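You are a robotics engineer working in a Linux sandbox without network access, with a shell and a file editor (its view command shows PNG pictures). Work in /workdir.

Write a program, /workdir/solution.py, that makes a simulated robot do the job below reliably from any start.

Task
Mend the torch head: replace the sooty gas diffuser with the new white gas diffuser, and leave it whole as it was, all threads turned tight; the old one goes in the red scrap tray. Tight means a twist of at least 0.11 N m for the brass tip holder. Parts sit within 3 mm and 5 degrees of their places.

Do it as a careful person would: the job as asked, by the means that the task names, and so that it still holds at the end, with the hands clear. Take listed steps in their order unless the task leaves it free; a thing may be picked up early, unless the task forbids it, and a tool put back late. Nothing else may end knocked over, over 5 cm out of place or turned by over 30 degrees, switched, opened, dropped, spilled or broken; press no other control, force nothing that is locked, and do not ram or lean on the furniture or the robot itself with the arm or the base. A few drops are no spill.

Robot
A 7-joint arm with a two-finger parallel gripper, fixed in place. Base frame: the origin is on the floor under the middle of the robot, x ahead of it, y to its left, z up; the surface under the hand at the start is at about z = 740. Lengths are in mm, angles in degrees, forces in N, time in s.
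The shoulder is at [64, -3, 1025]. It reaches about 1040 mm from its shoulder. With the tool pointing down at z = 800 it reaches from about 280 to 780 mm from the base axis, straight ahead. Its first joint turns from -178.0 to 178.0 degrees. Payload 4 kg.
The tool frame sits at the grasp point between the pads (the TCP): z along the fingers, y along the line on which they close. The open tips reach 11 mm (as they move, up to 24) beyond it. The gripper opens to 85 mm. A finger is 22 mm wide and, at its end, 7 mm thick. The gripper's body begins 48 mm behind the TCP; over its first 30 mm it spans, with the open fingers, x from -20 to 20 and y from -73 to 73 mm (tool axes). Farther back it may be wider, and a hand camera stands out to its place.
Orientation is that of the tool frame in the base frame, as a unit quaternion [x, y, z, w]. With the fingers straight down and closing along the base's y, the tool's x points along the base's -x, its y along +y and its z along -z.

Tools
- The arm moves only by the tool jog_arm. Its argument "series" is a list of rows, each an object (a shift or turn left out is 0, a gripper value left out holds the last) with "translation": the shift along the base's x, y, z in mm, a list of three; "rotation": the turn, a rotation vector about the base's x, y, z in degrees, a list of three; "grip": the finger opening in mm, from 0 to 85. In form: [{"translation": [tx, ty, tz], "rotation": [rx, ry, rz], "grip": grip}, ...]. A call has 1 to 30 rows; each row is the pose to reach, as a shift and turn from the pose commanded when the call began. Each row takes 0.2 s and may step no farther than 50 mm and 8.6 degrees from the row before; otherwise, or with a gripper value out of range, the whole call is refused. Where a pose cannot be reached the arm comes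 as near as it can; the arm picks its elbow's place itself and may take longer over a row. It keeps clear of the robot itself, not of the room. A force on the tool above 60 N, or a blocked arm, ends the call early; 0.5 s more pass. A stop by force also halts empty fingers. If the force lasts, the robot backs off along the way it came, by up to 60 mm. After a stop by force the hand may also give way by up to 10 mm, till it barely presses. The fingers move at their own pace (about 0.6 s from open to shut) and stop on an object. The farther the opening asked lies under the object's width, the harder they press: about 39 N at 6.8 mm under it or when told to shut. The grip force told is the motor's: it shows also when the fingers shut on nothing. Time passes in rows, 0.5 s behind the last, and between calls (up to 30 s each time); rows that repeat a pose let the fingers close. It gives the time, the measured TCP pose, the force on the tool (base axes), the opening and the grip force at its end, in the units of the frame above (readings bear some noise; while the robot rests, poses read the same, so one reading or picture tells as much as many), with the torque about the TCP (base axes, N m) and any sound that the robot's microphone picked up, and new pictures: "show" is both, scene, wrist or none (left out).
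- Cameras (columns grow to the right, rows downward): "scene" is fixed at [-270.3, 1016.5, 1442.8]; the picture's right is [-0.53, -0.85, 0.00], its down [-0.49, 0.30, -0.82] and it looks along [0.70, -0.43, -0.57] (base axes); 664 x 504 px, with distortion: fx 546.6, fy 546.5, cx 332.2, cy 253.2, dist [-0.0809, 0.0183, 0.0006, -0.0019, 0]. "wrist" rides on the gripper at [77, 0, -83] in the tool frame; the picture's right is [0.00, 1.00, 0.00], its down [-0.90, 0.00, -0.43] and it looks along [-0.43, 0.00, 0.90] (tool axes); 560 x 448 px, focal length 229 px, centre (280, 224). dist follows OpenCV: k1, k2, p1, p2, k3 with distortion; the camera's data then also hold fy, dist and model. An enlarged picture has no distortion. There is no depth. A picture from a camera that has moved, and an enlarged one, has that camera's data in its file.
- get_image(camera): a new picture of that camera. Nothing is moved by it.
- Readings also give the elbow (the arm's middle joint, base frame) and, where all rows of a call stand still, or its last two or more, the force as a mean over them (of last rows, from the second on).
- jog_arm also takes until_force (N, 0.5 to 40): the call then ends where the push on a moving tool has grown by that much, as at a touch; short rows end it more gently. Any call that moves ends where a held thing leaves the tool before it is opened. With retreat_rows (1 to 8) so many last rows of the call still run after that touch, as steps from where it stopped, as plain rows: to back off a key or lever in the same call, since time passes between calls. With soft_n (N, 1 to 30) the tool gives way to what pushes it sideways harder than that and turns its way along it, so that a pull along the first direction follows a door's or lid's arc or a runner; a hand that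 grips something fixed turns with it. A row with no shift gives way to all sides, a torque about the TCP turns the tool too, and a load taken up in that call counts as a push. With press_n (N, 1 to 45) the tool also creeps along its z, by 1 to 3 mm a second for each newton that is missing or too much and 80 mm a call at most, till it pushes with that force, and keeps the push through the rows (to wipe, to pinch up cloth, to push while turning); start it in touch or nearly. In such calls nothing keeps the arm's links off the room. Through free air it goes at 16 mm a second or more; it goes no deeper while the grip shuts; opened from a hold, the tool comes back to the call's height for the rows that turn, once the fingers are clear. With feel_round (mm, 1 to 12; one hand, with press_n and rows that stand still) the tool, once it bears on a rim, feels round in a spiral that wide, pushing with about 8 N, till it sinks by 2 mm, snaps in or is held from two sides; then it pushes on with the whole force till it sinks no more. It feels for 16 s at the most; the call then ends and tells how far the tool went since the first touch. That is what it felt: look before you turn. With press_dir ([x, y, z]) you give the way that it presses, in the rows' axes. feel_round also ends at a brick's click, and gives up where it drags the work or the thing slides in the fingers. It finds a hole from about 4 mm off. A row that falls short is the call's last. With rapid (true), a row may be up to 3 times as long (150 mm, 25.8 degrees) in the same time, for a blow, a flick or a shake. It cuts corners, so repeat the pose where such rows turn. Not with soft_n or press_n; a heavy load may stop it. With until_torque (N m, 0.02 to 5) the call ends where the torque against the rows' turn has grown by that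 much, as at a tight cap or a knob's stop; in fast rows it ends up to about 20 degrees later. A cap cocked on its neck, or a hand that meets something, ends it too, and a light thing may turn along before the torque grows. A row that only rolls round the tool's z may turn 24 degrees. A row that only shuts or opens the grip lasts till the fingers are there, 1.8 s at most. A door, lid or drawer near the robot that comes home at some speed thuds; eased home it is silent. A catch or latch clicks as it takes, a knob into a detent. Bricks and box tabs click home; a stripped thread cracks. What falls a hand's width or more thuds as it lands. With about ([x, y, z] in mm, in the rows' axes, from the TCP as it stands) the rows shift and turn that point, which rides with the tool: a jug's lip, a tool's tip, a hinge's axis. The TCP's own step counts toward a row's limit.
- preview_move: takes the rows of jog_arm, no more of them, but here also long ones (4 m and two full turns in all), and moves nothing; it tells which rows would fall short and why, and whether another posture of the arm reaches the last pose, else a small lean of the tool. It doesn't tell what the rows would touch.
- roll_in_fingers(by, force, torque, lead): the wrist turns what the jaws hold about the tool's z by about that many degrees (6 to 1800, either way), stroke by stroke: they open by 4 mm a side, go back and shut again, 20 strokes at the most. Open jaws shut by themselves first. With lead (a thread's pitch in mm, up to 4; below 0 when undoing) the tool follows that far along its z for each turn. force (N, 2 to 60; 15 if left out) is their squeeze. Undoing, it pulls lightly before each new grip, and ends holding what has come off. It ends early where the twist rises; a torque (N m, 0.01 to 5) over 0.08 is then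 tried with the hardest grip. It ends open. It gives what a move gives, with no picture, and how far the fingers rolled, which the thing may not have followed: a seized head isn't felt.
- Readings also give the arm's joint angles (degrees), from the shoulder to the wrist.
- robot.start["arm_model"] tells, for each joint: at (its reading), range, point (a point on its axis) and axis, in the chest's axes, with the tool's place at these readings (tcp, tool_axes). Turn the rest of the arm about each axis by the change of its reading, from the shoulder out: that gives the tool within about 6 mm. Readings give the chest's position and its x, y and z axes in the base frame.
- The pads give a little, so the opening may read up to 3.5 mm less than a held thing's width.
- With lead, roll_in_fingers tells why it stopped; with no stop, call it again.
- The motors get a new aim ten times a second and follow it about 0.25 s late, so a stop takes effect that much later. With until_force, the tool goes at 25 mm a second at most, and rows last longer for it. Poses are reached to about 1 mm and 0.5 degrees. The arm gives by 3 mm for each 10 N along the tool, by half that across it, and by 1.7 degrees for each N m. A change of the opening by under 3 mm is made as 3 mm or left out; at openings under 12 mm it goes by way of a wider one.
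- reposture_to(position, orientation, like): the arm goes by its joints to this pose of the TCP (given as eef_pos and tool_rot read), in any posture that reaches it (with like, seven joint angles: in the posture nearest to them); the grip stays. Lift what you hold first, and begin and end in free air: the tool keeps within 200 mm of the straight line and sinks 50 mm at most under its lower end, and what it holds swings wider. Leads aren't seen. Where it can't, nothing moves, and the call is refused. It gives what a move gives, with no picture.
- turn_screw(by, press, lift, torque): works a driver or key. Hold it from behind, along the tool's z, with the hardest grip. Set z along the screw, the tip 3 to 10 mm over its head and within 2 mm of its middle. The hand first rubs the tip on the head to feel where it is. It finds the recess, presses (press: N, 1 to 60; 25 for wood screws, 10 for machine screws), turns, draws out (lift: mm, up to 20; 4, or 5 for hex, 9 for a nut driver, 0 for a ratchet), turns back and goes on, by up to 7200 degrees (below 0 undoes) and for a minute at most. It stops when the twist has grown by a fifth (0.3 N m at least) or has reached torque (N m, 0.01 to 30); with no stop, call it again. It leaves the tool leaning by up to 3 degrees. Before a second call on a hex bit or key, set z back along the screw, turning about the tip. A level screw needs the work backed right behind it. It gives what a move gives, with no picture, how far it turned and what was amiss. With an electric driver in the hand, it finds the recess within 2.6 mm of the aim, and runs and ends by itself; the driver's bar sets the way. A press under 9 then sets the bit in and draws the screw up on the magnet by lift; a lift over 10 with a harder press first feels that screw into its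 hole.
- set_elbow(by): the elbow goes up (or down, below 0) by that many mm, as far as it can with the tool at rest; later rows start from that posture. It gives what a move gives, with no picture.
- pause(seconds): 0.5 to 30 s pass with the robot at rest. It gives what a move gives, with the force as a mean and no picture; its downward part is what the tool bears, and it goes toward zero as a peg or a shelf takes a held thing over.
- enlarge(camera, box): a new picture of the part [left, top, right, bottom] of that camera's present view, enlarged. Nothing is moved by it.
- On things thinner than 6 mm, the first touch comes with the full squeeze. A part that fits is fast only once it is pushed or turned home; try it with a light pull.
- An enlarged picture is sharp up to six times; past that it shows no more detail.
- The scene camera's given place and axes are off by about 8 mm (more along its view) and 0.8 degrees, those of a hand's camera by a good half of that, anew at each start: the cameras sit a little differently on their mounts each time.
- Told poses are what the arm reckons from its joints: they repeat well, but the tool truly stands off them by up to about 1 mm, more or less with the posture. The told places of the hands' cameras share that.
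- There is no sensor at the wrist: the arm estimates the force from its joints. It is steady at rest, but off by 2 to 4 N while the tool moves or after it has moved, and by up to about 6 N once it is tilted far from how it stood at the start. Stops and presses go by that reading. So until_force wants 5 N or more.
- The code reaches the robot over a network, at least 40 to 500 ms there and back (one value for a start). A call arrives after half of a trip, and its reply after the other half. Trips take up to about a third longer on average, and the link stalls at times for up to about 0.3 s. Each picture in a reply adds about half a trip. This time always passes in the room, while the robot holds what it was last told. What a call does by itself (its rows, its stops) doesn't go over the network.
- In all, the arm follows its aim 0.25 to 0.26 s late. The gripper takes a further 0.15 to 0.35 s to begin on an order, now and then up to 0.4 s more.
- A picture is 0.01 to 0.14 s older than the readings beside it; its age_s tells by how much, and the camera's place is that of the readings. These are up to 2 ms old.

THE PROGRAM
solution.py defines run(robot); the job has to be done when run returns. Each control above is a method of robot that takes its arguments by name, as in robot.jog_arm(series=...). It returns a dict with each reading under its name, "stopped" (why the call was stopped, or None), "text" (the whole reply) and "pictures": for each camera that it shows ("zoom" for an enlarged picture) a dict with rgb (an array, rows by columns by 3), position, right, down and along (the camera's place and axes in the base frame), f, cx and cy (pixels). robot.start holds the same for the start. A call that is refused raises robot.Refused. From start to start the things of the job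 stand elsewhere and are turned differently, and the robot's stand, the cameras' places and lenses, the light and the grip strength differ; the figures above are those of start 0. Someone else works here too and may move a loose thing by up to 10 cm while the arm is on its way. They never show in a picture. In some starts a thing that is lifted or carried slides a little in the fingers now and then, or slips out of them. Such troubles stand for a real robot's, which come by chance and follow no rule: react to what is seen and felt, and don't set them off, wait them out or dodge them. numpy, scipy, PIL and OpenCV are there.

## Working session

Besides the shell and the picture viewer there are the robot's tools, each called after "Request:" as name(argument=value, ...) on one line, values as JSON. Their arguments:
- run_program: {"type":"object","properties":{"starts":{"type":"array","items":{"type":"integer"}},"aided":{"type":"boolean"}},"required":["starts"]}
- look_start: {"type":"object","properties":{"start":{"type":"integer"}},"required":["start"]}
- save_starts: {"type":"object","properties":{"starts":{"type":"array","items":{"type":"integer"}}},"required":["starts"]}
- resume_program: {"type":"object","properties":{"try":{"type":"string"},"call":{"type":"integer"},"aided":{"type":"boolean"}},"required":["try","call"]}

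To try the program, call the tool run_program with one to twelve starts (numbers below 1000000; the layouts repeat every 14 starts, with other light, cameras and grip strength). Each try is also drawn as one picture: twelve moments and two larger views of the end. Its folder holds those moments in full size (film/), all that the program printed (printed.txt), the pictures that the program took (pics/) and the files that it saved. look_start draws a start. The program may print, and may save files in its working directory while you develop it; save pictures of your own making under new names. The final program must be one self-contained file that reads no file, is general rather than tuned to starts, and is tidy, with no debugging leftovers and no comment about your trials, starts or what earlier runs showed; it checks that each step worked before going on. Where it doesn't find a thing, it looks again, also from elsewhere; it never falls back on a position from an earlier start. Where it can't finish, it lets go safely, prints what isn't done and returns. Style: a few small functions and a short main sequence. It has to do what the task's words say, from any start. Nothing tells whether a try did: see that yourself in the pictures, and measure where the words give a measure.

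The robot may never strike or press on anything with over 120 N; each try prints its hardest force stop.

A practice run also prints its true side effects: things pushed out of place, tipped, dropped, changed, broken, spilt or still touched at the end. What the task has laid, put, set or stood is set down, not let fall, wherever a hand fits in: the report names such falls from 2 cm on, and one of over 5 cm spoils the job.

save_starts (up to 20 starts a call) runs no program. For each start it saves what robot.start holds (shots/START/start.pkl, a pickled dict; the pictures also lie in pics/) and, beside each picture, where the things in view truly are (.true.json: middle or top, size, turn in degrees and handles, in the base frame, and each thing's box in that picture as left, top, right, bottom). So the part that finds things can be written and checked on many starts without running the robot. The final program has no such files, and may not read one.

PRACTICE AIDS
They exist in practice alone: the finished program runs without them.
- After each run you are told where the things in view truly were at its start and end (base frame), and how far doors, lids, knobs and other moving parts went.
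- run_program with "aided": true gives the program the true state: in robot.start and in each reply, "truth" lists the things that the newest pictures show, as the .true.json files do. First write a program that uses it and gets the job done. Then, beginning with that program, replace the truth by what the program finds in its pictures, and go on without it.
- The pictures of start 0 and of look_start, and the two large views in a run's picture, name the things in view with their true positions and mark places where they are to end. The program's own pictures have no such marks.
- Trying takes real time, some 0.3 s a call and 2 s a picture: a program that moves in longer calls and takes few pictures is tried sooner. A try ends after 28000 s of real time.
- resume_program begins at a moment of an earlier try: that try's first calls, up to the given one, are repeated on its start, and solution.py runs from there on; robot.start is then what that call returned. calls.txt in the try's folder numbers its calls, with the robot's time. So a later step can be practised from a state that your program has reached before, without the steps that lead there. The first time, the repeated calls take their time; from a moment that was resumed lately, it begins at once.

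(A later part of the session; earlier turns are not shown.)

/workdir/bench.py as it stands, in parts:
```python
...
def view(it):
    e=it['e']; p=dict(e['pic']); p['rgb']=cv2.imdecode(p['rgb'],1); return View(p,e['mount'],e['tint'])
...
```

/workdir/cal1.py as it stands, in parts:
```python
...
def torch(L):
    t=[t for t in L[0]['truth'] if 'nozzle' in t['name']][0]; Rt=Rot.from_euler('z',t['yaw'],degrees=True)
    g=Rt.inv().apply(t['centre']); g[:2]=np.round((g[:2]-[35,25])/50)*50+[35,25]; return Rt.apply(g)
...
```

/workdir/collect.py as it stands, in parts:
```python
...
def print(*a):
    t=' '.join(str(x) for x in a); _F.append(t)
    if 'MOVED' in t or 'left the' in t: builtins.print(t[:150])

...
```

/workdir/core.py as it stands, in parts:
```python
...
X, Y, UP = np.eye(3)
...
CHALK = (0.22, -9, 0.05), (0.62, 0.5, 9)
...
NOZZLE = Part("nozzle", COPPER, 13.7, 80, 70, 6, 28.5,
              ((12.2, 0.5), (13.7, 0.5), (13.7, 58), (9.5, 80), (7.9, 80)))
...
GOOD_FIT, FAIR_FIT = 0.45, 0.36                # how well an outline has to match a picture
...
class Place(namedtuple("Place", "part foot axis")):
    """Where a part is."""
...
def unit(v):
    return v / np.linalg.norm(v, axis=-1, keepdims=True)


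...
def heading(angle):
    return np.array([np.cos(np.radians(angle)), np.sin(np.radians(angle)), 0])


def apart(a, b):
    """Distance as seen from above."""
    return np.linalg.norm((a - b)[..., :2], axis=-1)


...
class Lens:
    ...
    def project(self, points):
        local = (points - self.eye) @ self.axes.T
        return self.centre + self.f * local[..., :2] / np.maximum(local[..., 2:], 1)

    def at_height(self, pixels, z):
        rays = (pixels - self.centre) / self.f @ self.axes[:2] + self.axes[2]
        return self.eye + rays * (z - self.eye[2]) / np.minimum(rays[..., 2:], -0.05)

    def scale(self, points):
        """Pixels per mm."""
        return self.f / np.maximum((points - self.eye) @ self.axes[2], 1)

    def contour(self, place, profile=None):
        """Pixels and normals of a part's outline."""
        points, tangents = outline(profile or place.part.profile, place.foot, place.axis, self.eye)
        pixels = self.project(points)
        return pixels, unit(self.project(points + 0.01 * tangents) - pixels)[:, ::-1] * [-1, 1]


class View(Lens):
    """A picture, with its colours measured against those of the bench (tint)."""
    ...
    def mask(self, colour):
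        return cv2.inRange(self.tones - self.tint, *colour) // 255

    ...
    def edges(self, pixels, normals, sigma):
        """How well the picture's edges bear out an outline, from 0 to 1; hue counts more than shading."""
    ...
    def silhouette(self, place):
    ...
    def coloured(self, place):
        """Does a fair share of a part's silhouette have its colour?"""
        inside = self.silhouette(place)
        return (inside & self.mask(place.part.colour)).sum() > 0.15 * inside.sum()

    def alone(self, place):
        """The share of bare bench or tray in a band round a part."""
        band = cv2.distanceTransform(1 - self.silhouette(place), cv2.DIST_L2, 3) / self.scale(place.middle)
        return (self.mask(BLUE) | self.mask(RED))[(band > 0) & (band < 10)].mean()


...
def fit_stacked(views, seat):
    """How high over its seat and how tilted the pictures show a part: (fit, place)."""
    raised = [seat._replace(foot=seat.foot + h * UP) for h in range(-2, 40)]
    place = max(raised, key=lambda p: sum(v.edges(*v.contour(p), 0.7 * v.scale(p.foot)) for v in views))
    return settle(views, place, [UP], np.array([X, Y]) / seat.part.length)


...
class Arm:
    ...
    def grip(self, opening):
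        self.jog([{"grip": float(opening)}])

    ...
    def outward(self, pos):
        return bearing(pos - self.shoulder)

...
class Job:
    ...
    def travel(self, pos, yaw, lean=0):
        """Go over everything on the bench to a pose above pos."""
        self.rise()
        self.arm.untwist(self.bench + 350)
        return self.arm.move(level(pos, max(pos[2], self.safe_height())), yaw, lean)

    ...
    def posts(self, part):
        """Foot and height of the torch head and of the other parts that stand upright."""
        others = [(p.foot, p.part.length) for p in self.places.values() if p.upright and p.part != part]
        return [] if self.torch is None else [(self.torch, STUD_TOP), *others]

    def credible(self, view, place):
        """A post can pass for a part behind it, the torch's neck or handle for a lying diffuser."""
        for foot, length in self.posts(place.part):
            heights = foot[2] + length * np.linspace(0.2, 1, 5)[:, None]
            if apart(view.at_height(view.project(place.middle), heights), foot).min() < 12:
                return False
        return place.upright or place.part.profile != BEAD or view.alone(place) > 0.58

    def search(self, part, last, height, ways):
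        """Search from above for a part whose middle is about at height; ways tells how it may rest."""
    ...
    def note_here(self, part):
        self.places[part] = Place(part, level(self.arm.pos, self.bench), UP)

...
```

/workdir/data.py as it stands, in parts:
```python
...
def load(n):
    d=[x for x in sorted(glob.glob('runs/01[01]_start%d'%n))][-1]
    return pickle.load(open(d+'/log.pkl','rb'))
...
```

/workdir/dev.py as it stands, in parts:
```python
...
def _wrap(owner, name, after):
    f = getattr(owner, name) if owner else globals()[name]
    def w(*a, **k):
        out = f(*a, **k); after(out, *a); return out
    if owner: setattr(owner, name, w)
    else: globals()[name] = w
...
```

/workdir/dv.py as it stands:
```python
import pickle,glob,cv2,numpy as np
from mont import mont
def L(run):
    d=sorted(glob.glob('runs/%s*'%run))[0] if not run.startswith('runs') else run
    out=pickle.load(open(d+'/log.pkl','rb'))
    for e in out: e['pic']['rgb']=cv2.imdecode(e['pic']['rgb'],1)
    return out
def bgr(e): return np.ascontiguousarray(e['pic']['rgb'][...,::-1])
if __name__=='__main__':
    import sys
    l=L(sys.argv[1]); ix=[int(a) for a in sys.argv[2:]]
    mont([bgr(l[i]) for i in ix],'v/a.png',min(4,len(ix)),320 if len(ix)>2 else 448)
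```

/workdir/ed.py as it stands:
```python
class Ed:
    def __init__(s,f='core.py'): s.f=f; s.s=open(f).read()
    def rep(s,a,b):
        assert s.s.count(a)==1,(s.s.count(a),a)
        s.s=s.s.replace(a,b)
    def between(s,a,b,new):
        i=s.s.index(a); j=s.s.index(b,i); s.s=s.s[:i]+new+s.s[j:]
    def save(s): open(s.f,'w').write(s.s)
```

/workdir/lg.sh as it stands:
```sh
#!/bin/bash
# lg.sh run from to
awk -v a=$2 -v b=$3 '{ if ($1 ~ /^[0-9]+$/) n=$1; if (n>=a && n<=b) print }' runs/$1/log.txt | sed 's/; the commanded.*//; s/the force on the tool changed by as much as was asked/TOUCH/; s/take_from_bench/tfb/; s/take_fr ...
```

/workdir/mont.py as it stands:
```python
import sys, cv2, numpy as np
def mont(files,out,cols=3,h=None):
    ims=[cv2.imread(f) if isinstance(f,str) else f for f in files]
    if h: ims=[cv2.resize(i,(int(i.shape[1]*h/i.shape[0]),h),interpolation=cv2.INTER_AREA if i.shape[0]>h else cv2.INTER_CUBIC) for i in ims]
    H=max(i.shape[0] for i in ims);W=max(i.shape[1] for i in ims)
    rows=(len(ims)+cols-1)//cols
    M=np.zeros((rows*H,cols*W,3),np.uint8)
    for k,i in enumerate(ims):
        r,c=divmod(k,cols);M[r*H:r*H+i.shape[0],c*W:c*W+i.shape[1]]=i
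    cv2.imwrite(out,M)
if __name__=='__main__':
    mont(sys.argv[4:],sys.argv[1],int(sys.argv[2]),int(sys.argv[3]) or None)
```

```bash
cd /workdir && python3 - <<'EOF'
import pickle,sys
import core
from core import *
R=pickle.load(open('/tmp/R.pkl','rb'))
sc=lambda x:round(x[3]+0.5*x[4],2)
print('true',sorted((sc(x),x[0][:5],x[3],round(x[4],2)) for x in R if x[1] and not x[2])[:8])
print('false',sorted((sc(x),x[0][:5],x[3],round(x[4],2)) for x in R if not x[1] and not x[2] and x[4]<0.9)[-8:])
S=pickle.load(open('sep.pkl','rb'))
s=lambda r:(round(r['best'][0]+0.5*r['alone'],2),r['name'][:5],round(r['best'][0],2),round(r['alone'],2))
print('true',sorted(tuple(map(lambda v:v if isinstance(v,str) else float(v),s(r))) for r in S if r['true'] and not r['p'].upright)[:6])
print('false',sorted(tuple(map(lambda v:v if isinstance(v,str) else float(v),s(r))) for r in S if not r['true'] and not r['p'].upright)[-6:])
EOF
```

```text
true [(0.93, 'tip h', 0.69, 0.48), (0.96, 'nozzl', 0.46, 1.0), (1.0, 'sooty', 0.51, 0.98), (1.0, 'sooty', 0.52, 0.97), (1.01, 'sooty', 0.56, 0.9), (1.04, 'sooty', 0.55, 0.97), (1.04, 'white', 0.56, 0.96), (1.05, 'sooty', 0.56, 0.98)]
false [(0.75, 'tip h', 0.52, 0.45), (0.75, 'tip h', 0.52, 0.47), (0.76, 'sooty', 0.54, 0.45), (0.76, 'tip h', 0.52, 0.48), (0.77, 'tip h', 0.53, 0.48), (0.77, 'tip h', 0.53, 0.48), (0.8, 'white', 0.54, 0.52), (0.81, 'white', 0.54, 0.53)]
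true [(0.94, 'sooty', 0.54, 0.8), (0.95, 'sooty', 0.55, 0.8), (0.97, 'white', 0.55, 0.83), (0.98, 'sooty', 0.49, 0.98), (0.99, 'sooty', 0.61, 0.77), (1.0, 'sooty', 0.51, 0.98)]
false [(0.78, 'sooty', 0.56, 0.43), (0.8, 'sooty', 0.55, 0.49), (0.81, 'sooty', 0.57, 0.49), (0.82, 'sooty', 0.64, 0.37), (0.84, 'sooty', 0.61, 0.46), (0.84, 'sooty', 0.65, 0.39)]
```

```bash
cd /workdir && cat > /tmp/e.py <<'EOF'
from ed import Ed
e=Ed()
e.between('    def coloured(self, place):','    def alone(self','''    def coloured(self, place):
        """Does a fair share of a part's silhouette have its colour, and no greater share look white?"""
        inside = self.silhouette(place)
        own, white = ((inside & self.mask(colour)).sum() for colour in (place.part.colour, CHALK))
        return own > 0.15 * inside.sum() and own >= white

''')
e.between('    def credible(self','    def search(self','''    def credible(self, view, place, fit):
        """A post can pass for a part behind it; off the bare bench, so can other things in a poor fit."""
        for foot, length in self.posts(place.part):
            heights = foot[2] + length * np.linspace(0.2, 1, 5)[:, None]
            if apart(view.at_height(view.project(place.middle), heights), foot).min() < 12:
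                return False
        fit -= 0.03 * sum(apart(miss.tcp, place.middle) < 50 for miss in self.misses)
        return fit + view.alone(place) / 2 > (0.58 if place.upright else 0.88)

''')
e.rep('''                doubt = 0.03 * sum(apart(miss.tcp, spot) < 50 for miss in self.misses)
                if fit > GOOD_FIT + doubt and self.credible(view, place):
''','''                if place and self.credible(view, place, fit):
''')
e.rep('''    raised = [seat._replace(foot=seat.foot + h * UP) for h in range(-2, 40)]
    place = max(raised, key=lambda p: sum(v.edges(*v.contour(p), 0.7 * v.scale(p.foot)) for v in views))
''','''    axes = [UP] + [unit(UP + 0.06 * heading(a)) for a in range(0, 360, 45) if seat.part == NOZZLE]
    raised = [Place(seat.part, seat.foot + h * UP, axis) for h in range(-2, 40) for axis in axes]
    place = max(raised, key=lambda p: sum(v.edges(*v.contour(p), 0.7 * v.scale(p.foot)) for v in views))
''')
e.rep('''            self.travel(seat.middle + 75 * UP, self.arm.outward(self.torch) + turn)
''','''            self.travel(self.torch + OVERLOOK * UP, self.arm.outward(self.torch) + turn)
''')
e.rep('''STAND_OFF = 65  ''','''OVERLOOK = 205                                 # height of the TCP for a look at the torch head
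STAND_OFF = 65  ''')
e.rep('''            self.note_here(part)
            self.robot.pause(seconds=3)
''','''            self.note_here(part)
            self.arm.grip(part.opening)
            self.robot.pause(seconds=3)
''')
e.save()
EOF
python3 /tmp/e.py; cat > /tmp/s.py <<'EOF'
import sys,time; sys.path.insert(0,'/workdir')
from dv import *
import core; from core import *
np.set_printoptions(suppress=True,precision=2)
for r,a,b,t in (('028_start57',43,49,(431.3,466.8)),('028_start61',42,48,(467.3,502.1)),('028_start59',44,50,(584.6,24.5))):
    l=L(r); es=[e for e in l if a<=e['n']<=b and 'inspect_torch' in e['who']][:2]
    vs=[View(e['pic'],e['mount'],e['tint']) for e in es]; t0=time.time()
    f,p=fit_stacked(vs,Place(NOZZLE,np.array([*t,es[0]['bench']+70]),UP)); print(r,round(f,2),p.middle,p.axis,vs[1].coloured(p),time.time()-t0)
EOF
python3 /tmp/s.py
```

```text
028_start57 0.47 [431.91 464.45 861.58] [ 0.02 -0.06  1.  ] True 1.040006399154663
028_start61 0.63 [467.55 504.31 860.11] [0.01 0.06 1.  ] True 0.9588515758514404
028_start59 0.56 [586.88  23.48 861.53] [ 0.06 -0.03  1.  ] True 0.9917826652526855
```

```bash
cd /workdir && (cat core.py dev.py drops.py; echo "MODE='near'; SHARE=0.35; SEED=2") > solution.py
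```

```text
(no output)
```

Request:
run_program(starts=[57,59,61,67,68,69,70,71,72,73], aided=true)

```text
start 57: the program ran to its end; ended at 639 s after 202 calls; force stops 0; side effects: none; picture: runs/029_start57/film.png
truly, at the start (base frame, mm): white gas diffuser middle [366.0, 445.0, 751.0], turned -120.0 degrees; copper gas nozzle middle [431.0, 467.0, 850.0], turned 45.0 degrees; red scrap tray top [665.0, 233.0, 743.0], turned -45.0 degrees
truly, at the end (base frame, mm): brass tip holder middle [431.0, 467.0, 866.0], turned 20.0 degrees; copper gas nozzle middle [431.0, 467.0, 850.0], turned 39.0 degrees; sooty gas diffuser middle [666.0, 234.0, 755.0], turned 1.0 degrees; red scrap tray top [665.0, 233.0, 743.0], turned -45.0 degrees; peg block middle [233.0, 665.0, 753.0], turned 135.0 degrees; red scrap tray middle [665.0, 233.0, 752.0], turned -45.0 degrees
  SLIP at call 42 [430.5, 472.6, 966.4] 0.0 ['park', 'rise']
  SLIP at call 94 [428.5, 466.6, 907.4] 0.0 ['scrap', 'rise']
  seated True nozzl 0.2 0.1 true tilt 0
The torch head is mended.
calls 195 pics 55 cpu 26 real 461

start 59: the program ran to its end; ended at 580 s after 203 calls; force stops 0; side effects: none; picture: runs/029_start59/film.png
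truly, at the start (base frame, mm): white gas diffuser middle [504.0, 40.0, 751.0], turned -44.0 degrees; copper gas nozzle middle [585.0, 25.0, 850.0], turned 0.0 degrees; red scrap tray top [585.0, -305.0, 743.0], turned -90.0 degrees
truly, at the end (base frame, mm): brass tip holder middle [585.0, 25.0, 866.0], turned 155.0 degrees; copper gas nozzle middle [585.0, 25.0, 850.0], turned -14.0 degrees; sooty gas diffuser middle [586.0, -306.0, 755.0], turned -3.0 degrees; red scrap tray top [585.0, -305.0, 743.0], turned -90.0 degrees; peg block middle [585.0, 305.0, 753.0], turned 90.0 degrees; red scrap tray middle [585.0, -305.0, 752.0], turned -90.0 degrees
  SLIP at call 43 [580.2, 29.7, 966.9] 0.0 ['park', 'rise']
  SLIP at call 166 [583.5, -109.4, 966.4] 0.0 ['feel_on', 'rise']
  seated True nozzl -0.0 0.4 true tilt 0
The torch head is mended.
calls 197 pics 53 cpu 24 real 422

start 61: the program ran to its end; ended at 644 s after 199 calls; force stops 0; side effects: none; picture: runs/029_start61/film.png
truly, at the start (base frame, mm): white gas diffuser middle [166.0, 713.0, 751.0], turned -148.0 degrees; copper gas nozzle middle [467.0, 502.0, 850.0], turned 45.0 degrees; red scrap tray top [700.0, 269.0, 743.0], turned -45.0 degrees
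truly, at the end (base frame, mm): brass tip holder middle [467.0, 502.0, 866.0], turned -104.0 degrees; copper gas nozzle middle [467.0, 502.0, 850.0], turned 61.0 degrees; sooty gas diffuser middle [696.0, 271.0, 755.0], turned 38.0 degrees; red scrap tray top [700.0, 269.0, 743.0], turned -45.0 degrees; peg block middle [269.0, 700.0, 753.0], turned 135.0 degrees; red scrap tray middle [700.0, 269.0, 752.0], turned -45.0 degrees
  SLIP at call 42 [466.7, 496.1, 965.5] 0.0 ['park', 'rise']
  105 white [-301  212   11] up [-7, 20, 20, 0]
  seated True nozzl -0.2 0.1 true tilt 0
The torch head is mended.
calls 196 pics 52 cpu 24 real 462

start 67: the program ran to its end; ended at 562 s after 169 calls; force stops 0; side effects: none; picture: runs/029_start67/film.png
truly, at the start (base frame, mm): white gas diffuser middle [438.0, -31.0, 751.0], turned -105.0 degrees; copper gas nozzle middle [535.0, -75.0, 850.0], turned 0.0 degrees; red scrap tray top [535.0, -405.0, 743.0], turned -90.0 degrees; red scrap tray middle [535.0, -405.0, 752.0], turned -90.0 degrees
truly, at the end (base frame, mm): brass tip holder middle [535.0, -75.0, 866.0], turned 165.0 degrees; copper gas nozzle middle [535.0, -75.0, 850.0], turned 14.0 degrees; sooty gas diffuser middle [536.0, -405.0, 755.0], turned 9.0 degrees; red scrap tray top [535.0, -405.0, 743.0], turned -90.0 degrees; peg block middle [535.0, 205.0, 753.0], turned 90.0 degrees; red scrap tray middle [535.0, -405.0, 752.0], turned -90.0 degrees; leaflet middle [788.0, 239.0, 873.0], turned -102.0 degrees
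  seated True nozzl 0.1 0.1 true tilt 0
The torch head is mended.
calls 169 pics 49 cpu 21 real 407

start 68: the program ran to its end; ended at 710 s after 271 calls; force stops 0; side effects: none; picture: runs/029_start68/film.png
truly, at the start (base frame, mm): white gas diffuser middle [503.0, 129.0, 751.0], turned 41.0 degrees; copper gas nozzle middle [535.0, 25.0, 850.0], turned 0.0 degrees; red scrap tray top [535.0, -305.0, 743.0], turned -90.0 degrees; peg block middle [535.0, 305.0, 753.0], turned 90.0 degrees
truly, at the end (base frame, mm): brass tip holder middle [535.0, 25.0, 866.0], turned 154.0 degrees; copper gas nozzle middle [535.0, 25.0, 850.0], turned -29.0 degrees; sooty gas diffuser middle [540.0, -305.0, 753.0], turned 90.0 degrees; red scrap tray top [535.0, -305.0, 743.0], turned -90.0 degrees; peg block middle [535.0, 305.0, 753.0], turned 90.0 degrees; red scrap tray middle [535.0, -305.0, 752.0], turned -90.0 degrees
  SLIP at call 42 [543.3, 27.4, 965.9] 0.0 ['park', 'rise']
  SLIP at call 94 [541.0, 31.7, 906.5] 0.0 ['scrap', 'rise']
  105 sooty [-137  143   10] top -129 [53, 0, 0, 55]
  SLIP at call 141 [500.3, 134.0, 907.1] 0.0 ['feel_on', 'rise']
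  SLIP at call 178 [536.1, 25.6, 905.9] 10.0 ['feel_on', 'rise']
  SLIP at call 225 [529.6, 20.6, 965.5] 0.0 ['feel_on', 'rise']
  seated False nozzl 9.7 2.4 true tilt 3
  seated True nozzl -0.2 0.3 true tilt 1
The torch head is mended.
calls 253 pics 66 cpu 32 real 510

start 69: the program ran to its end; ended at 720 s after 267 calls; force stops 0; side effects: none; picture: runs/029_start69/film.png
truly, at the start (base frame, mm): white gas diffuser middle [342.0, 488.0, 751.0], turned 40.0 degrees; copper gas nozzle middle [431.0, 467.0, 850.0], turned 45.0 degrees; red scrap tray top [665.0, 233.0, 743.0], turned -45.0 degrees
truly, at the end (base frame, mm): brass tip holder middle [431.0, 467.0, 866.0], turned 23.0 degrees; copper gas nozzle middle [431.0, 467.0, 850.0], turned 34.0 degrees; sooty gas diffuser middle [667.0, 234.0, 755.0], turned 38.0 degrees; red scrap tray top [665.0, 233.0, 743.0], turned -45.0 degrees; peg block middle [233.0, 665.0, 753.0], turned 135.0 degrees; red scrap tray middle [665.0, 233.0, 752.0], turned -45.0 degrees; leaflet middle [434.0, 871.0, 873.0], turned -48.0 degrees
  SLIP at call 61 [430.8, 465.7, 900.1] 10.0 ['close_on']
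  SLIP at call 107 [436.9, 466.0, 906.4] 0.0 ['feel_on', 'rise']
  116 white [ 74 -26  10] top 90 [-91, 0, 0, 55]
  134 white [-228   83   16] top 145 [-37, 55, -35, 0]
  SLIP at call 186 [411.8, 282.0, 906.2] 0.0 ['feel_on', 'rise']
  SLIP at call 228 [433.0, 463.9, 966.3] 0.0 ['feel_on', 'rise']
  seated False nozzl 9.3 1.6 true tilt 2
  seated True nozzl -0.1 0.1 true tilt 0
The torch head is mended.
calls 256 pics 65 cpu 30 real 499

start 70: the program ran to its end; ended at 635 s after 206 calls; force stops 0; side effects: none; picture: runs/029_start70/film.png
truly, at the start (base frame, mm): white gas diffuser middle [317.0, 655.0, 751.0], turned 110.0 degrees; copper gas nozzle middle [431.0, 467.0, 850.0], turned 45.0 degrees; red scrap tray top [665.0, 233.0, 743.0], turned -45.0 degrees
truly, at the end (base frame, mm): brass tip holder middle [431.0, 467.0, 866.0], turned 19.0 degrees; copper gas nozzle middle [431.0, 467.0, 850.0], turned 47.0 degrees; sooty gas diffuser middle [667.0, 234.0, 755.0], turned 37.0 degrees; red scrap tray top [665.0, 233.0, 743.0], turned -45.0 degrees; peg block middle [233.0, 665.0, 753.0], turned 135.0 degrees; red scrap tray middle [665.0, 233.0, 752.0], turned -45.0 degrees
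  96 white [-115  188   11] up [-39, 20, 20, 0]
  SLIP at call 172 [507.6, 345.5, 965.4] 0.0 ['feel_on', 'rise']
  seated True nozzl -0.0 0.1 true tilt 0
The torch head is mended.
calls 203 pics 55 cpu 25 real 476

start 71: the program ran to its end; ended at 414 s after 181 calls; force stops 0; side effects: none; picture: runs/029_start71/film.png
truly, at the start (base frame, mm): white gas diffuser middle [366.0, 445.0, 751.0], turned -120.0 degrees; copper gas nozzle middle [431.0, 467.0, 850.0], turned 45.0 degrees; red scrap tray top [665.0, 233.0, 743.0], turned -45.0 degrees
truly, at the end (base frame, mm): white gas diffuser middle [366.0, 445.0, 751.0], turned -120.0 degrees; brass tip holder middle [471.0, 420.0, 750.0], turned -142.0 degrees; copper gas nozzle middle [468.0, 384.0, 753.0], turned 39.0 degrees; sooty gas diffuser middle [431.0, 467.0, 833.0], turned 45.0 degrees; red scrap tray top [665.0, 233.0, 743.0], turned -45.0 degrees; red scrap tray middle [665.0, 233.0, 752.0], turned -45.0 degrees
  SLIP at call 41 [436.7, 471.4, 967.4] 0.0 ['park', 'rise']
  SLIP at call 57 [511.2, 345.6, 896.4] 0.0 ['park', 'rise']
  SLIP at call 76 [437.5, 471.6, 906.9] 0.0 ['park', 'rise']
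Stopped: the tip holder is nowhere to be seen. Not done: unscrew the tip holder; put the sooty diffuser in the tray; fit the white diffuser; screw the tip holder tight; push the nozzle home.
calls 175 pics 101 cpu 66 real 382

start 72: the program ran to its end; ended at 614 s after 210 calls; force stops 0; side effects: none; picture: runs/029_start72/film.png
truly, at the start (base frame, mm): white gas diffuser middle [628.0, 78.0, 751.0], turned 138.0 degrees; copper gas nozzle middle [535.0, -125.0, 850.0], turned 0.0 degrees; red scrap tray top [535.0, -455.0, 743.0], turned -90.0 degrees
truly, at the end (base frame, mm): brass tip holder middle [535.0, -125.0, 866.0], turned 173.0 degrees; copper gas nozzle middle [535.0, -125.0, 850.0], turned 60.0 degrees; sooty gas diffuser middle [537.0, -453.0, 755.0], turned 15.0 degrees; red scrap tray top [535.0, -455.0, 743.0], turned -90.0 degrees; peg block middle [535.0, 155.0, 753.0], turned 90.0 degrees; red scrap tray middle [535.0, -455.0, 752.0], turned -90.0 degrees
  SLIP at call 42 [526.0, -125.5, 965.6] 0.0 ['park', 'rise']
  143 nozzl [-138  -61   14] top 57 [52, 0, 0, -35]
  161 nozzl [-138  -62   14] top 10 [9, -35, 55, 0]
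  seated True nozzl -0.0 0.4 true tilt 1
The torch head is mended.
calls 207 pics 56 cpu 27 real 441

start 73: the program ran to its end; ended at 538 s after 169 calls; force stops 0; side effects: none; picture: runs/029_start73/film.png
truly, at the start (base frame, mm): white gas diffuser middle [504.0, 40.0, 751.0], turned -44.0 degrees; copper gas nozzle middle [585.0, 25.0, 850.0], turned 0.0 degrees; red scrap tray top [585.0, -305.0, 743.0], turned -90.0 degrees
truly, at the end (base frame, mm): brass tip holder middle [585.0, 25.0, 866.0], turned 159.0 degrees; copper gas nozzle middle [585.0, 25.0, 850.0], turned -6.0 degrees; sooty gas diffuser middle [587.0, -306.0, 755.0], turned -3.0 degrees; red scrap tray top [585.0, -305.0, 743.0], turned -90.0 degrees; peg block middle [585.0, 305.0, 753.0], turned 90.0 degrees; red scrap tray middle [585.0, -305.0, 752.0], turned -90.0 degrees
  seated True nozzl -0.3 0.4 true tilt 1
The torch head is mended.
calls 169 pics 49 cpu 21 real 394
```

```bash
cd /workdir && ./lg.sh 029_start71 76 110 150 | sed 's/ F \[[^]]*\]//; s/ J \[[^]]*\]//; s/locate.search.zoom enlarge//' | head -60; python3 - <<'EOF'
from dv import *
l=L('029_start71'); es=[e for e in l if 82<=e['n']<=92][:8]; print([e['n'] for e in es])
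mont([bgr(e) for e in es],'v/a.png',4,330)
EOF
```

```text
 76  279.3  232 rise/shift/inject 0 [437.5, 471.6, 906.9] yaw -129 lean 1 w 0.0 
  SLIP at call 76 [437.5, 471.6, 906.9] 0.0 ['park', 'rise']
 77  280.8  233 after_slip/grip 1 [437.5, 471.6, 906.9] yaw -129 lean 1 w 32.0 
 78  284.6  234 after_slip 0 [437.5, 471.6, 906.9] yaw -129 lean 1 w 32.0 
 79  288.1  236 inspect_torch/travel/move 14 [431.1, 465.9, 946.7] yaw 131 lean -0 w 32.0 
 80 locate/inspect_torch/zoom enlarge pic 27
 81  291.5  239 inspect_torch/travel/move 12 [431.9, 465.3, 947.8] yaw 52 lean 0 w 32.0 
 82 locate/inspect_torch/zoom enlarge pic 28
     insp [0.17] None
 83  294.3  242 survey/travel/move 4 [415.9, 444.5, 1042.4] yaw 51 lean 4 w 32.0 
 85  pic 30
     fit [0.48, 0.46, 0.45] tip holder [455.8 397.6 750.8] ax [ 0.65 -0.76  0.  ] err [-15.2 -22.4   0.8] tilt 108
     alone 0.29
 86  pic 31
     fit [0.42, 0.29, 0.32] None
 87  pic 32
     fit [0.41, 0.4, 0.32] None
 89  300.6  251 survey/travel/move 3 [443.7, 388.1, 1041.6] yaw 46 lean 0 w 32.0 
 91  pic 35
     fit [0.36, 0.31, 0.33] None
 92  pic 36
     fit [0.42, 0.44, 0.4] None
 93  pic 37
     fit [0.35, 0.33, 0.33] None
 94  pic 38
     fit [0.24, 0.26, 0.14] None
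 95  pic 39
     fit [0.41, 0.35, 0.35] None
 96  308.4  262 survey/travel/move 3 [452.0, 414.7, 1042.8] yaw 47 lean 8 w 32.0 
 98  pic 41
     fit [0.5, 0.48, 0.48] tip holder [456.3 398.3 750.8] ax [ 0.65 -0.76  0.  ] err [-14.7 -21.7   0.8] tilt 108
     alone 0.24
 99  pic 42
     fit [0.42, 0.33, 0.3] None
100  pic 43
     fit [0.37, 0.38, 0.32] None
101  pic 44
     fit [0.25, 0.33, 0.26] None
102  315.9  273 survey/travel/move 5 [441.5, 423.1, 1041.7] yaw 48 lean 34 w 32.0 
104  pic 46
     fit [0.43, 0.36, 0.37] None
105  pic 47
     fit [0.51, 0.47, 0.47] tip holder [458.6 400.3 750.8] ax [ 0.68 -0.73  0.  ] err [-12.4 -19.7   0.8] tilt 108
     alone 0.21
106  pic 48
     fit [0.42, 0.39, 0.33] None
107  322.1  281 survey/travel/move 6 [314.1, 509.9, 1042.0] yaw 63 lean 6 w 32.0 
109  pic 50
     fit [0.36, 0.44, 0.49] tip holder [446.7 394.7 750.8] ax [-0.65 -0.76  0.  ] err [-24.3 -25.3   0.8] tilt 108
     alone 0.57
110  pic 51
     fit [0.34, 0.32, 0.33] None
[82, 84, 85, 86, 87, 88, 90, 91]
```

View /workdir/v/a.png

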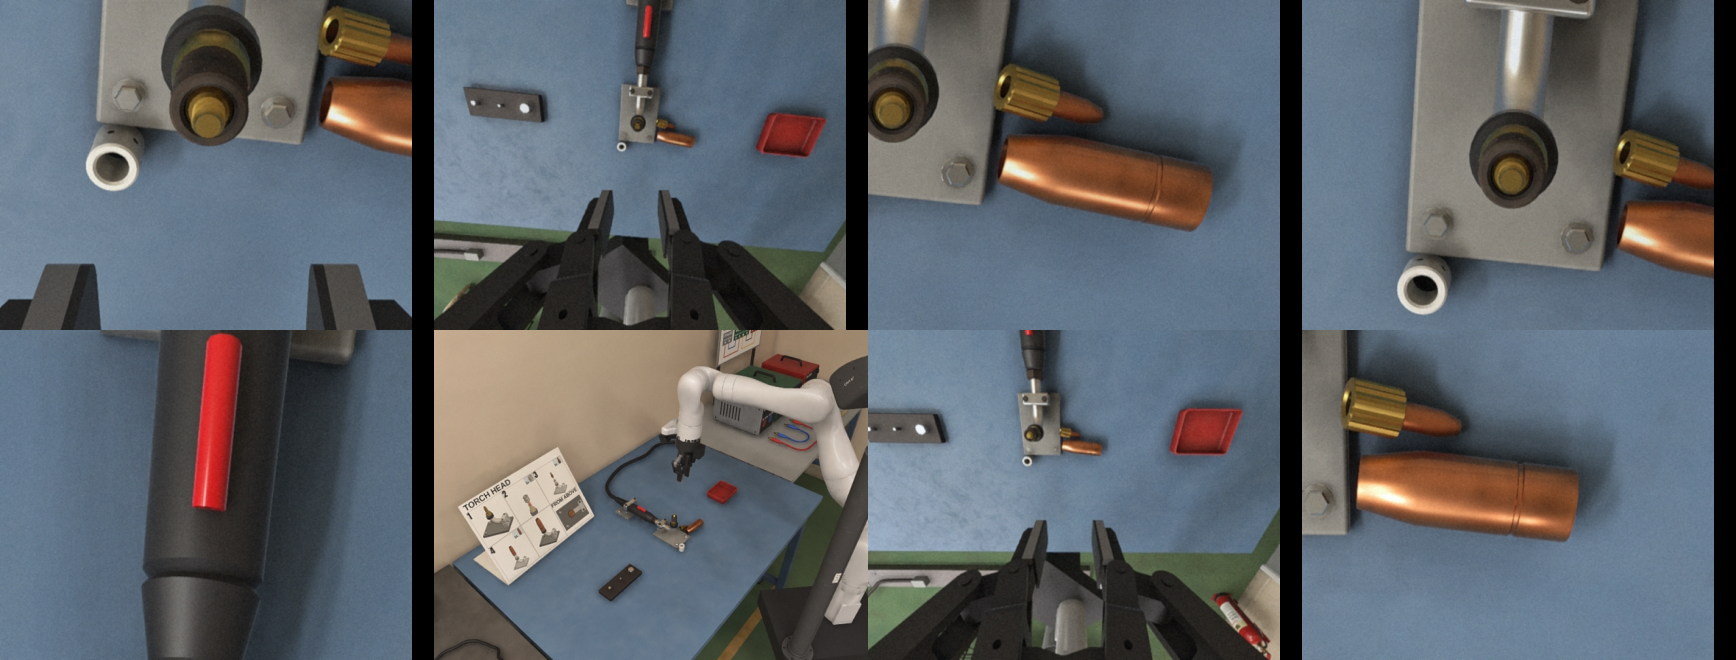

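```bash
cd /workdir && cat > trayshift.py <<'EOF'

# ---- staged: the tray is not where it was seen
def _shift_tray(o, j):
    rng = np.random.default_rng(int(j.torch.sum() * 1000))
    d = heading(rng.uniform(0, 360)) * rng.uniform(30, 100)
    j.tray = (j.tray[0] + d, j.tray[1] + rng.uniform(-40, 40)); print('  tray belief off', d.round())
_wrap(Job, 'find_all', _shift_tray)
EOF
cat core.py dev.py trayshift.py > solution.py
```

```text
(no output)
```

Request:
run_program(starts=[74,75,76,77,78,79,80,81,82,83,84,85], aided=true)

```text
start 74: the program ran to its end; ended at 542 s after 167 calls; force stops 0; side effects: none; picture: runs/030_start74/film.png
truly, at the start (base frame, mm): white gas diffuser middle [407.0, 469.0, 751.0], turned 160.0 degrees; brass tip holder middle [502.0, 396.0, 866.0], turned 45.0 degrees; copper gas nozzle middle [502.0, 396.0, 850.0], turned 45.0 degrees; red scrap tray top [735.0, 162.0, 743.0], turned -45.0 degrees
truly, at the end (base frame, mm): brass tip holder middle [502.0, 396.0, 866.0], turned 22.0 degrees; copper gas nozzle middle [502.0, 396.0, 850.0], turned 30.0 degrees; sooty gas diffuser middle [735.0, 164.0, 755.0], turned 48.0 degrees; red scrap tray top [735.0, 162.0, 743.0], turned -45.0 degrees; peg block middle [304.0, 594.0, 753.0], turned 135.0 degrees; red scrap tray middle [735.0, 162.0, 752.0], turned -45.0 degrees
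  tray belief off [-69.   7.   0.]
  seated True nozzl -0.4 0.2 true tilt 0
The torch head is mended.
calls 167 pics 49 cpu 22 real 445

start 75: the program ran to its end; ended at 592 s after 183 calls; force stops 0; side effects: none; picture: runs/030_start75/film.png
truly, at the start (base frame, mm): white gas diffuser middle [166.0, 713.0, 751.0], turned -148.0 degrees; copper gas nozzle middle [467.0, 502.0, 850.0], turned 45.0 degrees; red scrap tray top [700.0, 269.0, 743.0], turned -45.0 degrees
truly, at the end (base frame, mm): brass tip holder middle [467.0, 502.0, 866.0], turned 17.0 degrees; copper gas nozzle middle [467.0, 502.0, 850.0], turned 56.0 degrees; sooty gas diffuser middle [695.0, 273.0, 755.0], turned 38.0 degrees; red scrap tray top [700.0, 269.0, 743.0], turned -45.0 degrees; peg block middle [269.0, 700.0, 753.0], turned 135.0 degrees; red scrap tray middle [700.0, 269.0, 752.0], turned -45.0 degrees
  tray belief off [71. -1.  0.]
  92 white [-301  211   11] up [-7, 20, 20, 0]
  seated True nozzl -0.1 0.2 true tilt 0
The torch head is mended.
calls 183 pics 51 cpu 24 real 508

start 76: the program ran to its end; ended at 618 s after 185 calls; force stops 0; side effects: none; picture: runs/030_start76/film.png
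truly, at the start (base frame, mm): white gas diffuser middle [369.0, 636.0, 751.0], turned 10.0 degrees; copper gas nozzle middle [431.0, 467.0, 850.0], turned 45.0 degrees; red scrap tray top [665.0, 233.0, 743.0], turned -45.0 degrees
truly, at the end (base frame, mm): brass tip holder middle [431.0, 467.0, 866.0], turned 25.0 degrees; copper gas nozzle middle [432.0, 467.0, 850.0], turned 38.0 degrees; sooty gas diffuser middle [666.0, 235.0, 755.0], turned 38.0 degrees; red scrap tray top [665.0, 233.0, 743.0], turned -45.0 degrees; peg block middle [233.0, 665.0, 753.0], turned 135.0 degrees; red scrap tray middle [665.0, 233.0, 752.0], turned -45.0 degrees
  tray belief off [ -6. -42.   0.]
  94 white [-63 170  11] up [26, 20, 20, 0]
  seated True nozzl 0.0 0.2 true tilt 0
The torch head is mended.
calls 185 pics 52 cpu 24 real 502

start 77: the program ran to its end; ended at 681 s after 223 calls; force stops 0; side effects: none; picture: runs/030_start77/film.png
truly, at the start (base frame, mm): white gas diffuser middle [234.0, 764.0, 751.0], turned -108.0 degrees; copper gas nozzle middle [396.0, 502.0, 850.0], turned 45.0 degrees; red scrap tray top [629.0, 269.0, 743.0], turned -45.0 degrees
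truly, at the end (base frame, mm): brass tip holder middle [396.0, 502.0, 866.0], turned -12.0 degrees; copper gas nozzle middle [397.0, 502.0, 850.0], turned 40.0 degrees; sooty gas diffuser middle [630.0, 270.0, 755.0], turned 33.0 degrees; red scrap tray top [629.0, 269.0, 743.0], turned -45.0 degrees; peg block middle [198.0, 700.0, 753.0], turned 135.0 degrees; red scrap tray middle [629.0, 269.0, 752.0], turned -45.0 degrees; leaflet middle [422.0, 907.0, 873.0], turned -26.0 degrees
  tray belief off [67. -1.  0.]
  SLIP at call 63 [236.4, 422.6, 852.8] 0.0 ['park', 'lower']
  94 white [-162  263   11] up [-2, 20, 20, 0]
  133 tip h [-142  -43    9] top -4 [-3, 0, 0, -35]
  151 tip h [-149  -42    9] top 56 [53, -35, 55, 0]
  seated True nozzl -0.4 0.6 true tilt 1
The torch head is mended.
calls 223 pics 58 cpu 28 real 567

start 78: the program ran to its end; ended at 589 s after 199 calls; force stops 0; side effects: none; picture: runs/030_start78/film.png
truly, at the start (base frame, mm): white gas diffuser middle [667.0, 99.0, 751.0], turned 90.0 degrees; copper gas nozzle middle [585.0, -125.0, 850.0], turned 0.0 degrees; red scrap tray top [585.0, -455.0, 743.0], turned -90.0 degrees
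truly, at the end (base frame, mm): brass tip holder middle [585.0, -125.0, 866.0], turned 166.0 degrees; copper gas nozzle middle [585.0, -125.0, 850.0], turned 31.0 degrees; sooty gas diffuser middle [586.0, -455.0, 755.0], turned 15.0 degrees; red scrap tray top [585.0, -455.0, 743.0], turned -90.0 degrees; peg block middle [585.0, 155.0, 753.0], turned 90.0 degrees; red scrap tray middle [585.0, -455.0, 752.0], turned -90.0 degrees
  tray belief off [-44. -43.   0.]
  SLIP at call 43 [545.3, -265.0, 920.5] 0.0 ['park', 'lower']
  MISS bench 104 white diffuser
  155 nozzl [ -87 -186   14] top -105 [80, 55, -35, 0]
  seated True nozzl 0.1 0.3 true tilt 0
The torch head is mended.
calls 199 pics 54 cpu 25 real 502

start 79: the program ran to its end; ended at 640 s after 186 calls; force stops 0; side effects: none; picture: runs/030_start79/film.png
truly, at the start (base frame, mm): white gas diffuser middle [149.0, 672.0, 751.0], turned -113.0 degrees; copper gas nozzle middle [431.0, 467.0, 850.0], turned 45.0 degrees; red scrap tray top [665.0, 233.0, 743.0], turned -45.0 degrees
truly, at the end (base frame, mm): brass tip holder middle [431.0, 467.0, 866.0], turned 23.0 degrees; copper gas nozzle middle [432.0, 467.0, 850.0], turned 58.0 degrees; sooty gas diffuser middle [667.0, 233.0, 755.0], turned 35.0 degrees; red scrap tray top [665.0, 233.0, 743.0], turned -45.0 degrees; peg block middle [233.0, 665.0, 753.0], turned 135.0 degrees; red scrap tray middle [665.0, 233.0, 752.0], turned -45.0 degrees
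  tray belief off [ 56. -46.   0.]
  94 white [-283  205   11] up [-23, 20, 20, 0]
  seated True nozzl 0.4 0.4 true tilt 0
The torch head is mended.
calls 186 pics 52 cpu 23 real 534

start 80: the program ran to its end; ended at 663 s after 196 calls; force stops 0; side effects: none; picture: runs/030_start80/film.png
truly, at the start (base frame, mm): white gas diffuser middle [617.0, 343.0, 751.0], turned 101.0 degrees; copper gas nozzle middle [585.0, -75.0, 850.0], turned 0.0 degrees; red scrap tray top [585.0, -405.0, 743.0], turned -90.0 degrees
truly, at the end (base frame, mm): brass tip holder middle [585.0, -75.0, 866.0], turned 165.0 degrees; copper gas nozzle middle [585.0, -75.0, 850.0], turned -4.0 degrees; sooty gas diffuser middle [586.0, -403.0, 755.0], turned 9.0 degrees; red scrap tray top [585.0, -405.0, 743.0], turned -90.0 degrees; peg block middle [585.0, 205.0, 753.0], turned 90.0 degrees; red scrap tray middle [585.0, -405.0, 752.0], turned -90.0 degrees
  tray belief off [13. 30.  0.]
  MISS bench 100 white diffuser
  104 white [ 91 480  11] up [-3, 20, 20, 0]
  seated True nozzl 0.2 0.6 true tilt 1
The torch head is mended.
calls 196 pics 55 cpu 25 real 539

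start 81: the program ran to its end; ended at 597 s after 194 calls; force stops 0; side effects: none; picture: runs/030_start81/film.png
truly, at the start (base frame, mm): white gas diffuser middle [438.0, -31.0, 751.0], turned -105.0 degrees; copper gas nozzle middle [535.0, -75.0, 850.0], turned 0.0 degrees; red scrap tray top [535.0, -405.0, 743.0], turned -90.0 degrees; peg block middle [535.0, 205.0, 753.0], turned 90.0 degrees
truly, at the end (base frame, mm): brass tip holder middle [535.0, -75.0, 866.0], turned 176.0 degrees; copper gas nozzle middle [535.0, -75.0, 850.0], turned 6.0 degrees; sooty gas diffuser middle [539.0, -406.0, 755.0], turned 10.0 degrees; red scrap tray top [535.0, -405.0, 743.0], turned -90.0 degrees; peg block middle [535.0, 205.0, 753.0], turned 90.0 degrees; red scrap tray middle [535.0, -405.0, 752.0], turned -90.0 degrees; leaflet middle [788.0, 239.0, 873.0], turned -102.0 degrees
  tray belief off [ 45. -23.   0.]
  SLIP at call 44 [536.2, -213.6, 835.7] 22.0 ['park', 'lower']
  SLIP at call 130 [434.1, -214.6, 905.6] 9.9 ['feel_on', 'rise']
  seated True nozzl -0.2 0.3 true tilt 0
The torch head is mended.
calls 194 pics 52 cpu 24 real 509

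start 82: the program ran to its end; ended at 543 s after 168 calls; force stops 0; side effects: none; picture: runs/030_start82/film.png
truly, at the start (base frame, mm): white gas diffuser middle [503.0, 129.0, 751.0], turned 41.0 degrees; copper gas nozzle middle [535.0, 25.0, 850.0], turned 0.0 degrees; red scrap tray top [535.0, -305.0, 743.0], turned -90.0 degrees; peg block middle [535.0, 305.0, 753.0], turned 90.0 degrees
truly, at the end (base frame, mm): brass tip holder middle [535.0, 25.0, 866.0], turned 141.0 degrees; copper gas nozzle middle [535.0, 25.0, 850.0], turned -9.0 degrees; sooty gas diffuser middle [536.0, -302.0, 755.0], turned -4.0 degrees; red scrap tray top [535.0, -305.0, 743.0], turned -90.0 degrees; peg block middle [535.0, 305.0, 753.0], turned 90.0 degrees; red scrap tray middle [535.0, -305.0, 752.0], turned -90.0 degrees
  tray belief off [16. 28.  0.]
  seated True nozzl 0.9 0.4 true tilt 0
The torch head is mended.
calls 168 pics 49 cpu 22 real 434

start 83: the program ran to its end; ended at 615 s after 208 calls; force stops 0; side effects: none; picture: runs/030_start83/film.png
truly, at the start (base frame, mm): white gas diffuser middle [342.0, 488.0, 751.0], turned 40.0 degrees; copper gas nozzle middle [431.0, 467.0, 850.0], turned 45.0 degrees; red scrap tray top [665.0, 233.0, 743.0], turned -45.0 degrees; peg block middle [233.0, 665.0, 753.0], turned 135.0 degrees
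truly, at the end (base frame, mm): brass tip holder middle [431.0, 467.0, 866.0], turned -99.0 degrees; copper gas nozzle middle [431.0, 467.0, 850.0], turned 9.0 degrees; sooty gas diffuser middle [666.0, 236.0, 755.0], turned 38.0 degrees; red scrap tray top [665.0, 233.0, 743.0], turned -45.0 degrees; peg block middle [233.0, 665.0, 753.0], turned 135.0 degrees; red scrap tray middle [665.0, 233.0, 752.0], turned -45.0 degrees; leaflet middle [433.0, 871.0, 873.0], turned -48.0 degrees
  tray belief off [-27.  34.   0.]
  SLIP at call 42 [511.1, 346.8, 869.2] 0.0 ['park', 'lower']
  MISS bench 97 white diffuser
  SLIP at call 132 [250.9, 407.5, 856.8] 0.0 ['feel_on', 'rise']
  164 nozzl [  40 -127   14] top 152 [-31, 55, -35, 0]
  seated True nozzl -0.2 0.3 true tilt 0
The torch head is mended.
calls 208 pics 57 cpu 26 real 533

start 84: the program ran to its end; ended at 581 s after 187 calls; force stops 0; side effects: none; picture: runs/030_start84/film.png
truly, at the start (base frame, mm): white gas diffuser middle [317.0, 655.0, 751.0], turned 110.0 degrees; copper gas nozzle middle [431.0, 467.0, 850.0], turned 45.0 degrees; red scrap tray top [665.0, 233.0, 743.0], turned -45.0 degrees
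truly, at the end (base frame, mm): brass tip holder middle [431.0, 467.0, 866.0], turned 23.0 degrees; copper gas nozzle middle [432.0, 467.0, 850.0], turned 39.0 degrees; sooty gas diffuser middle [667.0, 235.0, 755.0], turned 36.0 degrees; red scrap tray top [665.0, 233.0, 743.0], turned -45.0 degrees; peg block middle [233.0, 665.0, 753.0], turned 135.0 degrees; red scrap tray middle [665.0, 233.0, 752.0], turned -45.0 degrees
  tray belief off [-36.  29.   0.]
  96 white [-115  189   11] up [-39, 20, 20, 0]
  seated True nozzl -0.2 0.4 true tilt 1
The torch head is mended.
calls 187 pics 52 cpu 23 real 510

start 85: the program ran to its end; ended at 627 s after 214 calls; force stops 0; side effects: none; picture: runs/030_start85/film.png
truly, at the start (base frame, mm): white gas diffuser middle [366.0, 445.0, 751.0], turned -120.0 degrees; copper gas nozzle middle [431.0, 467.0, 850.0], turned 45.0 degrees; red scrap tray top [665.0, 233.0, 743.0], turned -45.0 degrees
truly, at the end (base frame, mm): brass tip holder middle [431.0, 467.0, 866.0], turned 19.0 degrees; copper gas nozzle middle [431.0, 467.0, 850.0], turned 38.0 degrees; sooty gas diffuser middle [665.0, 234.0, 755.0], turned 38.0 degrees; red scrap tray top [665.0, 233.0, 743.0], turned -45.0 degrees; peg block middle [233.0, 665.0, 753.0], turned 135.0 degrees; red scrap tray middle [665.0, 233.0, 752.0], turned -45.0 degrees
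  tray belief off [-86.  -7.   0.]
  SLIP at call 153 [391.7, 288.2, 906.1] 10.0 ['feel_on', 'rise']
  seated True nozzl -0.3 0.3 true tilt 1
The torch head is mended.
calls 214 pics 73 cpu 39 real 539
```

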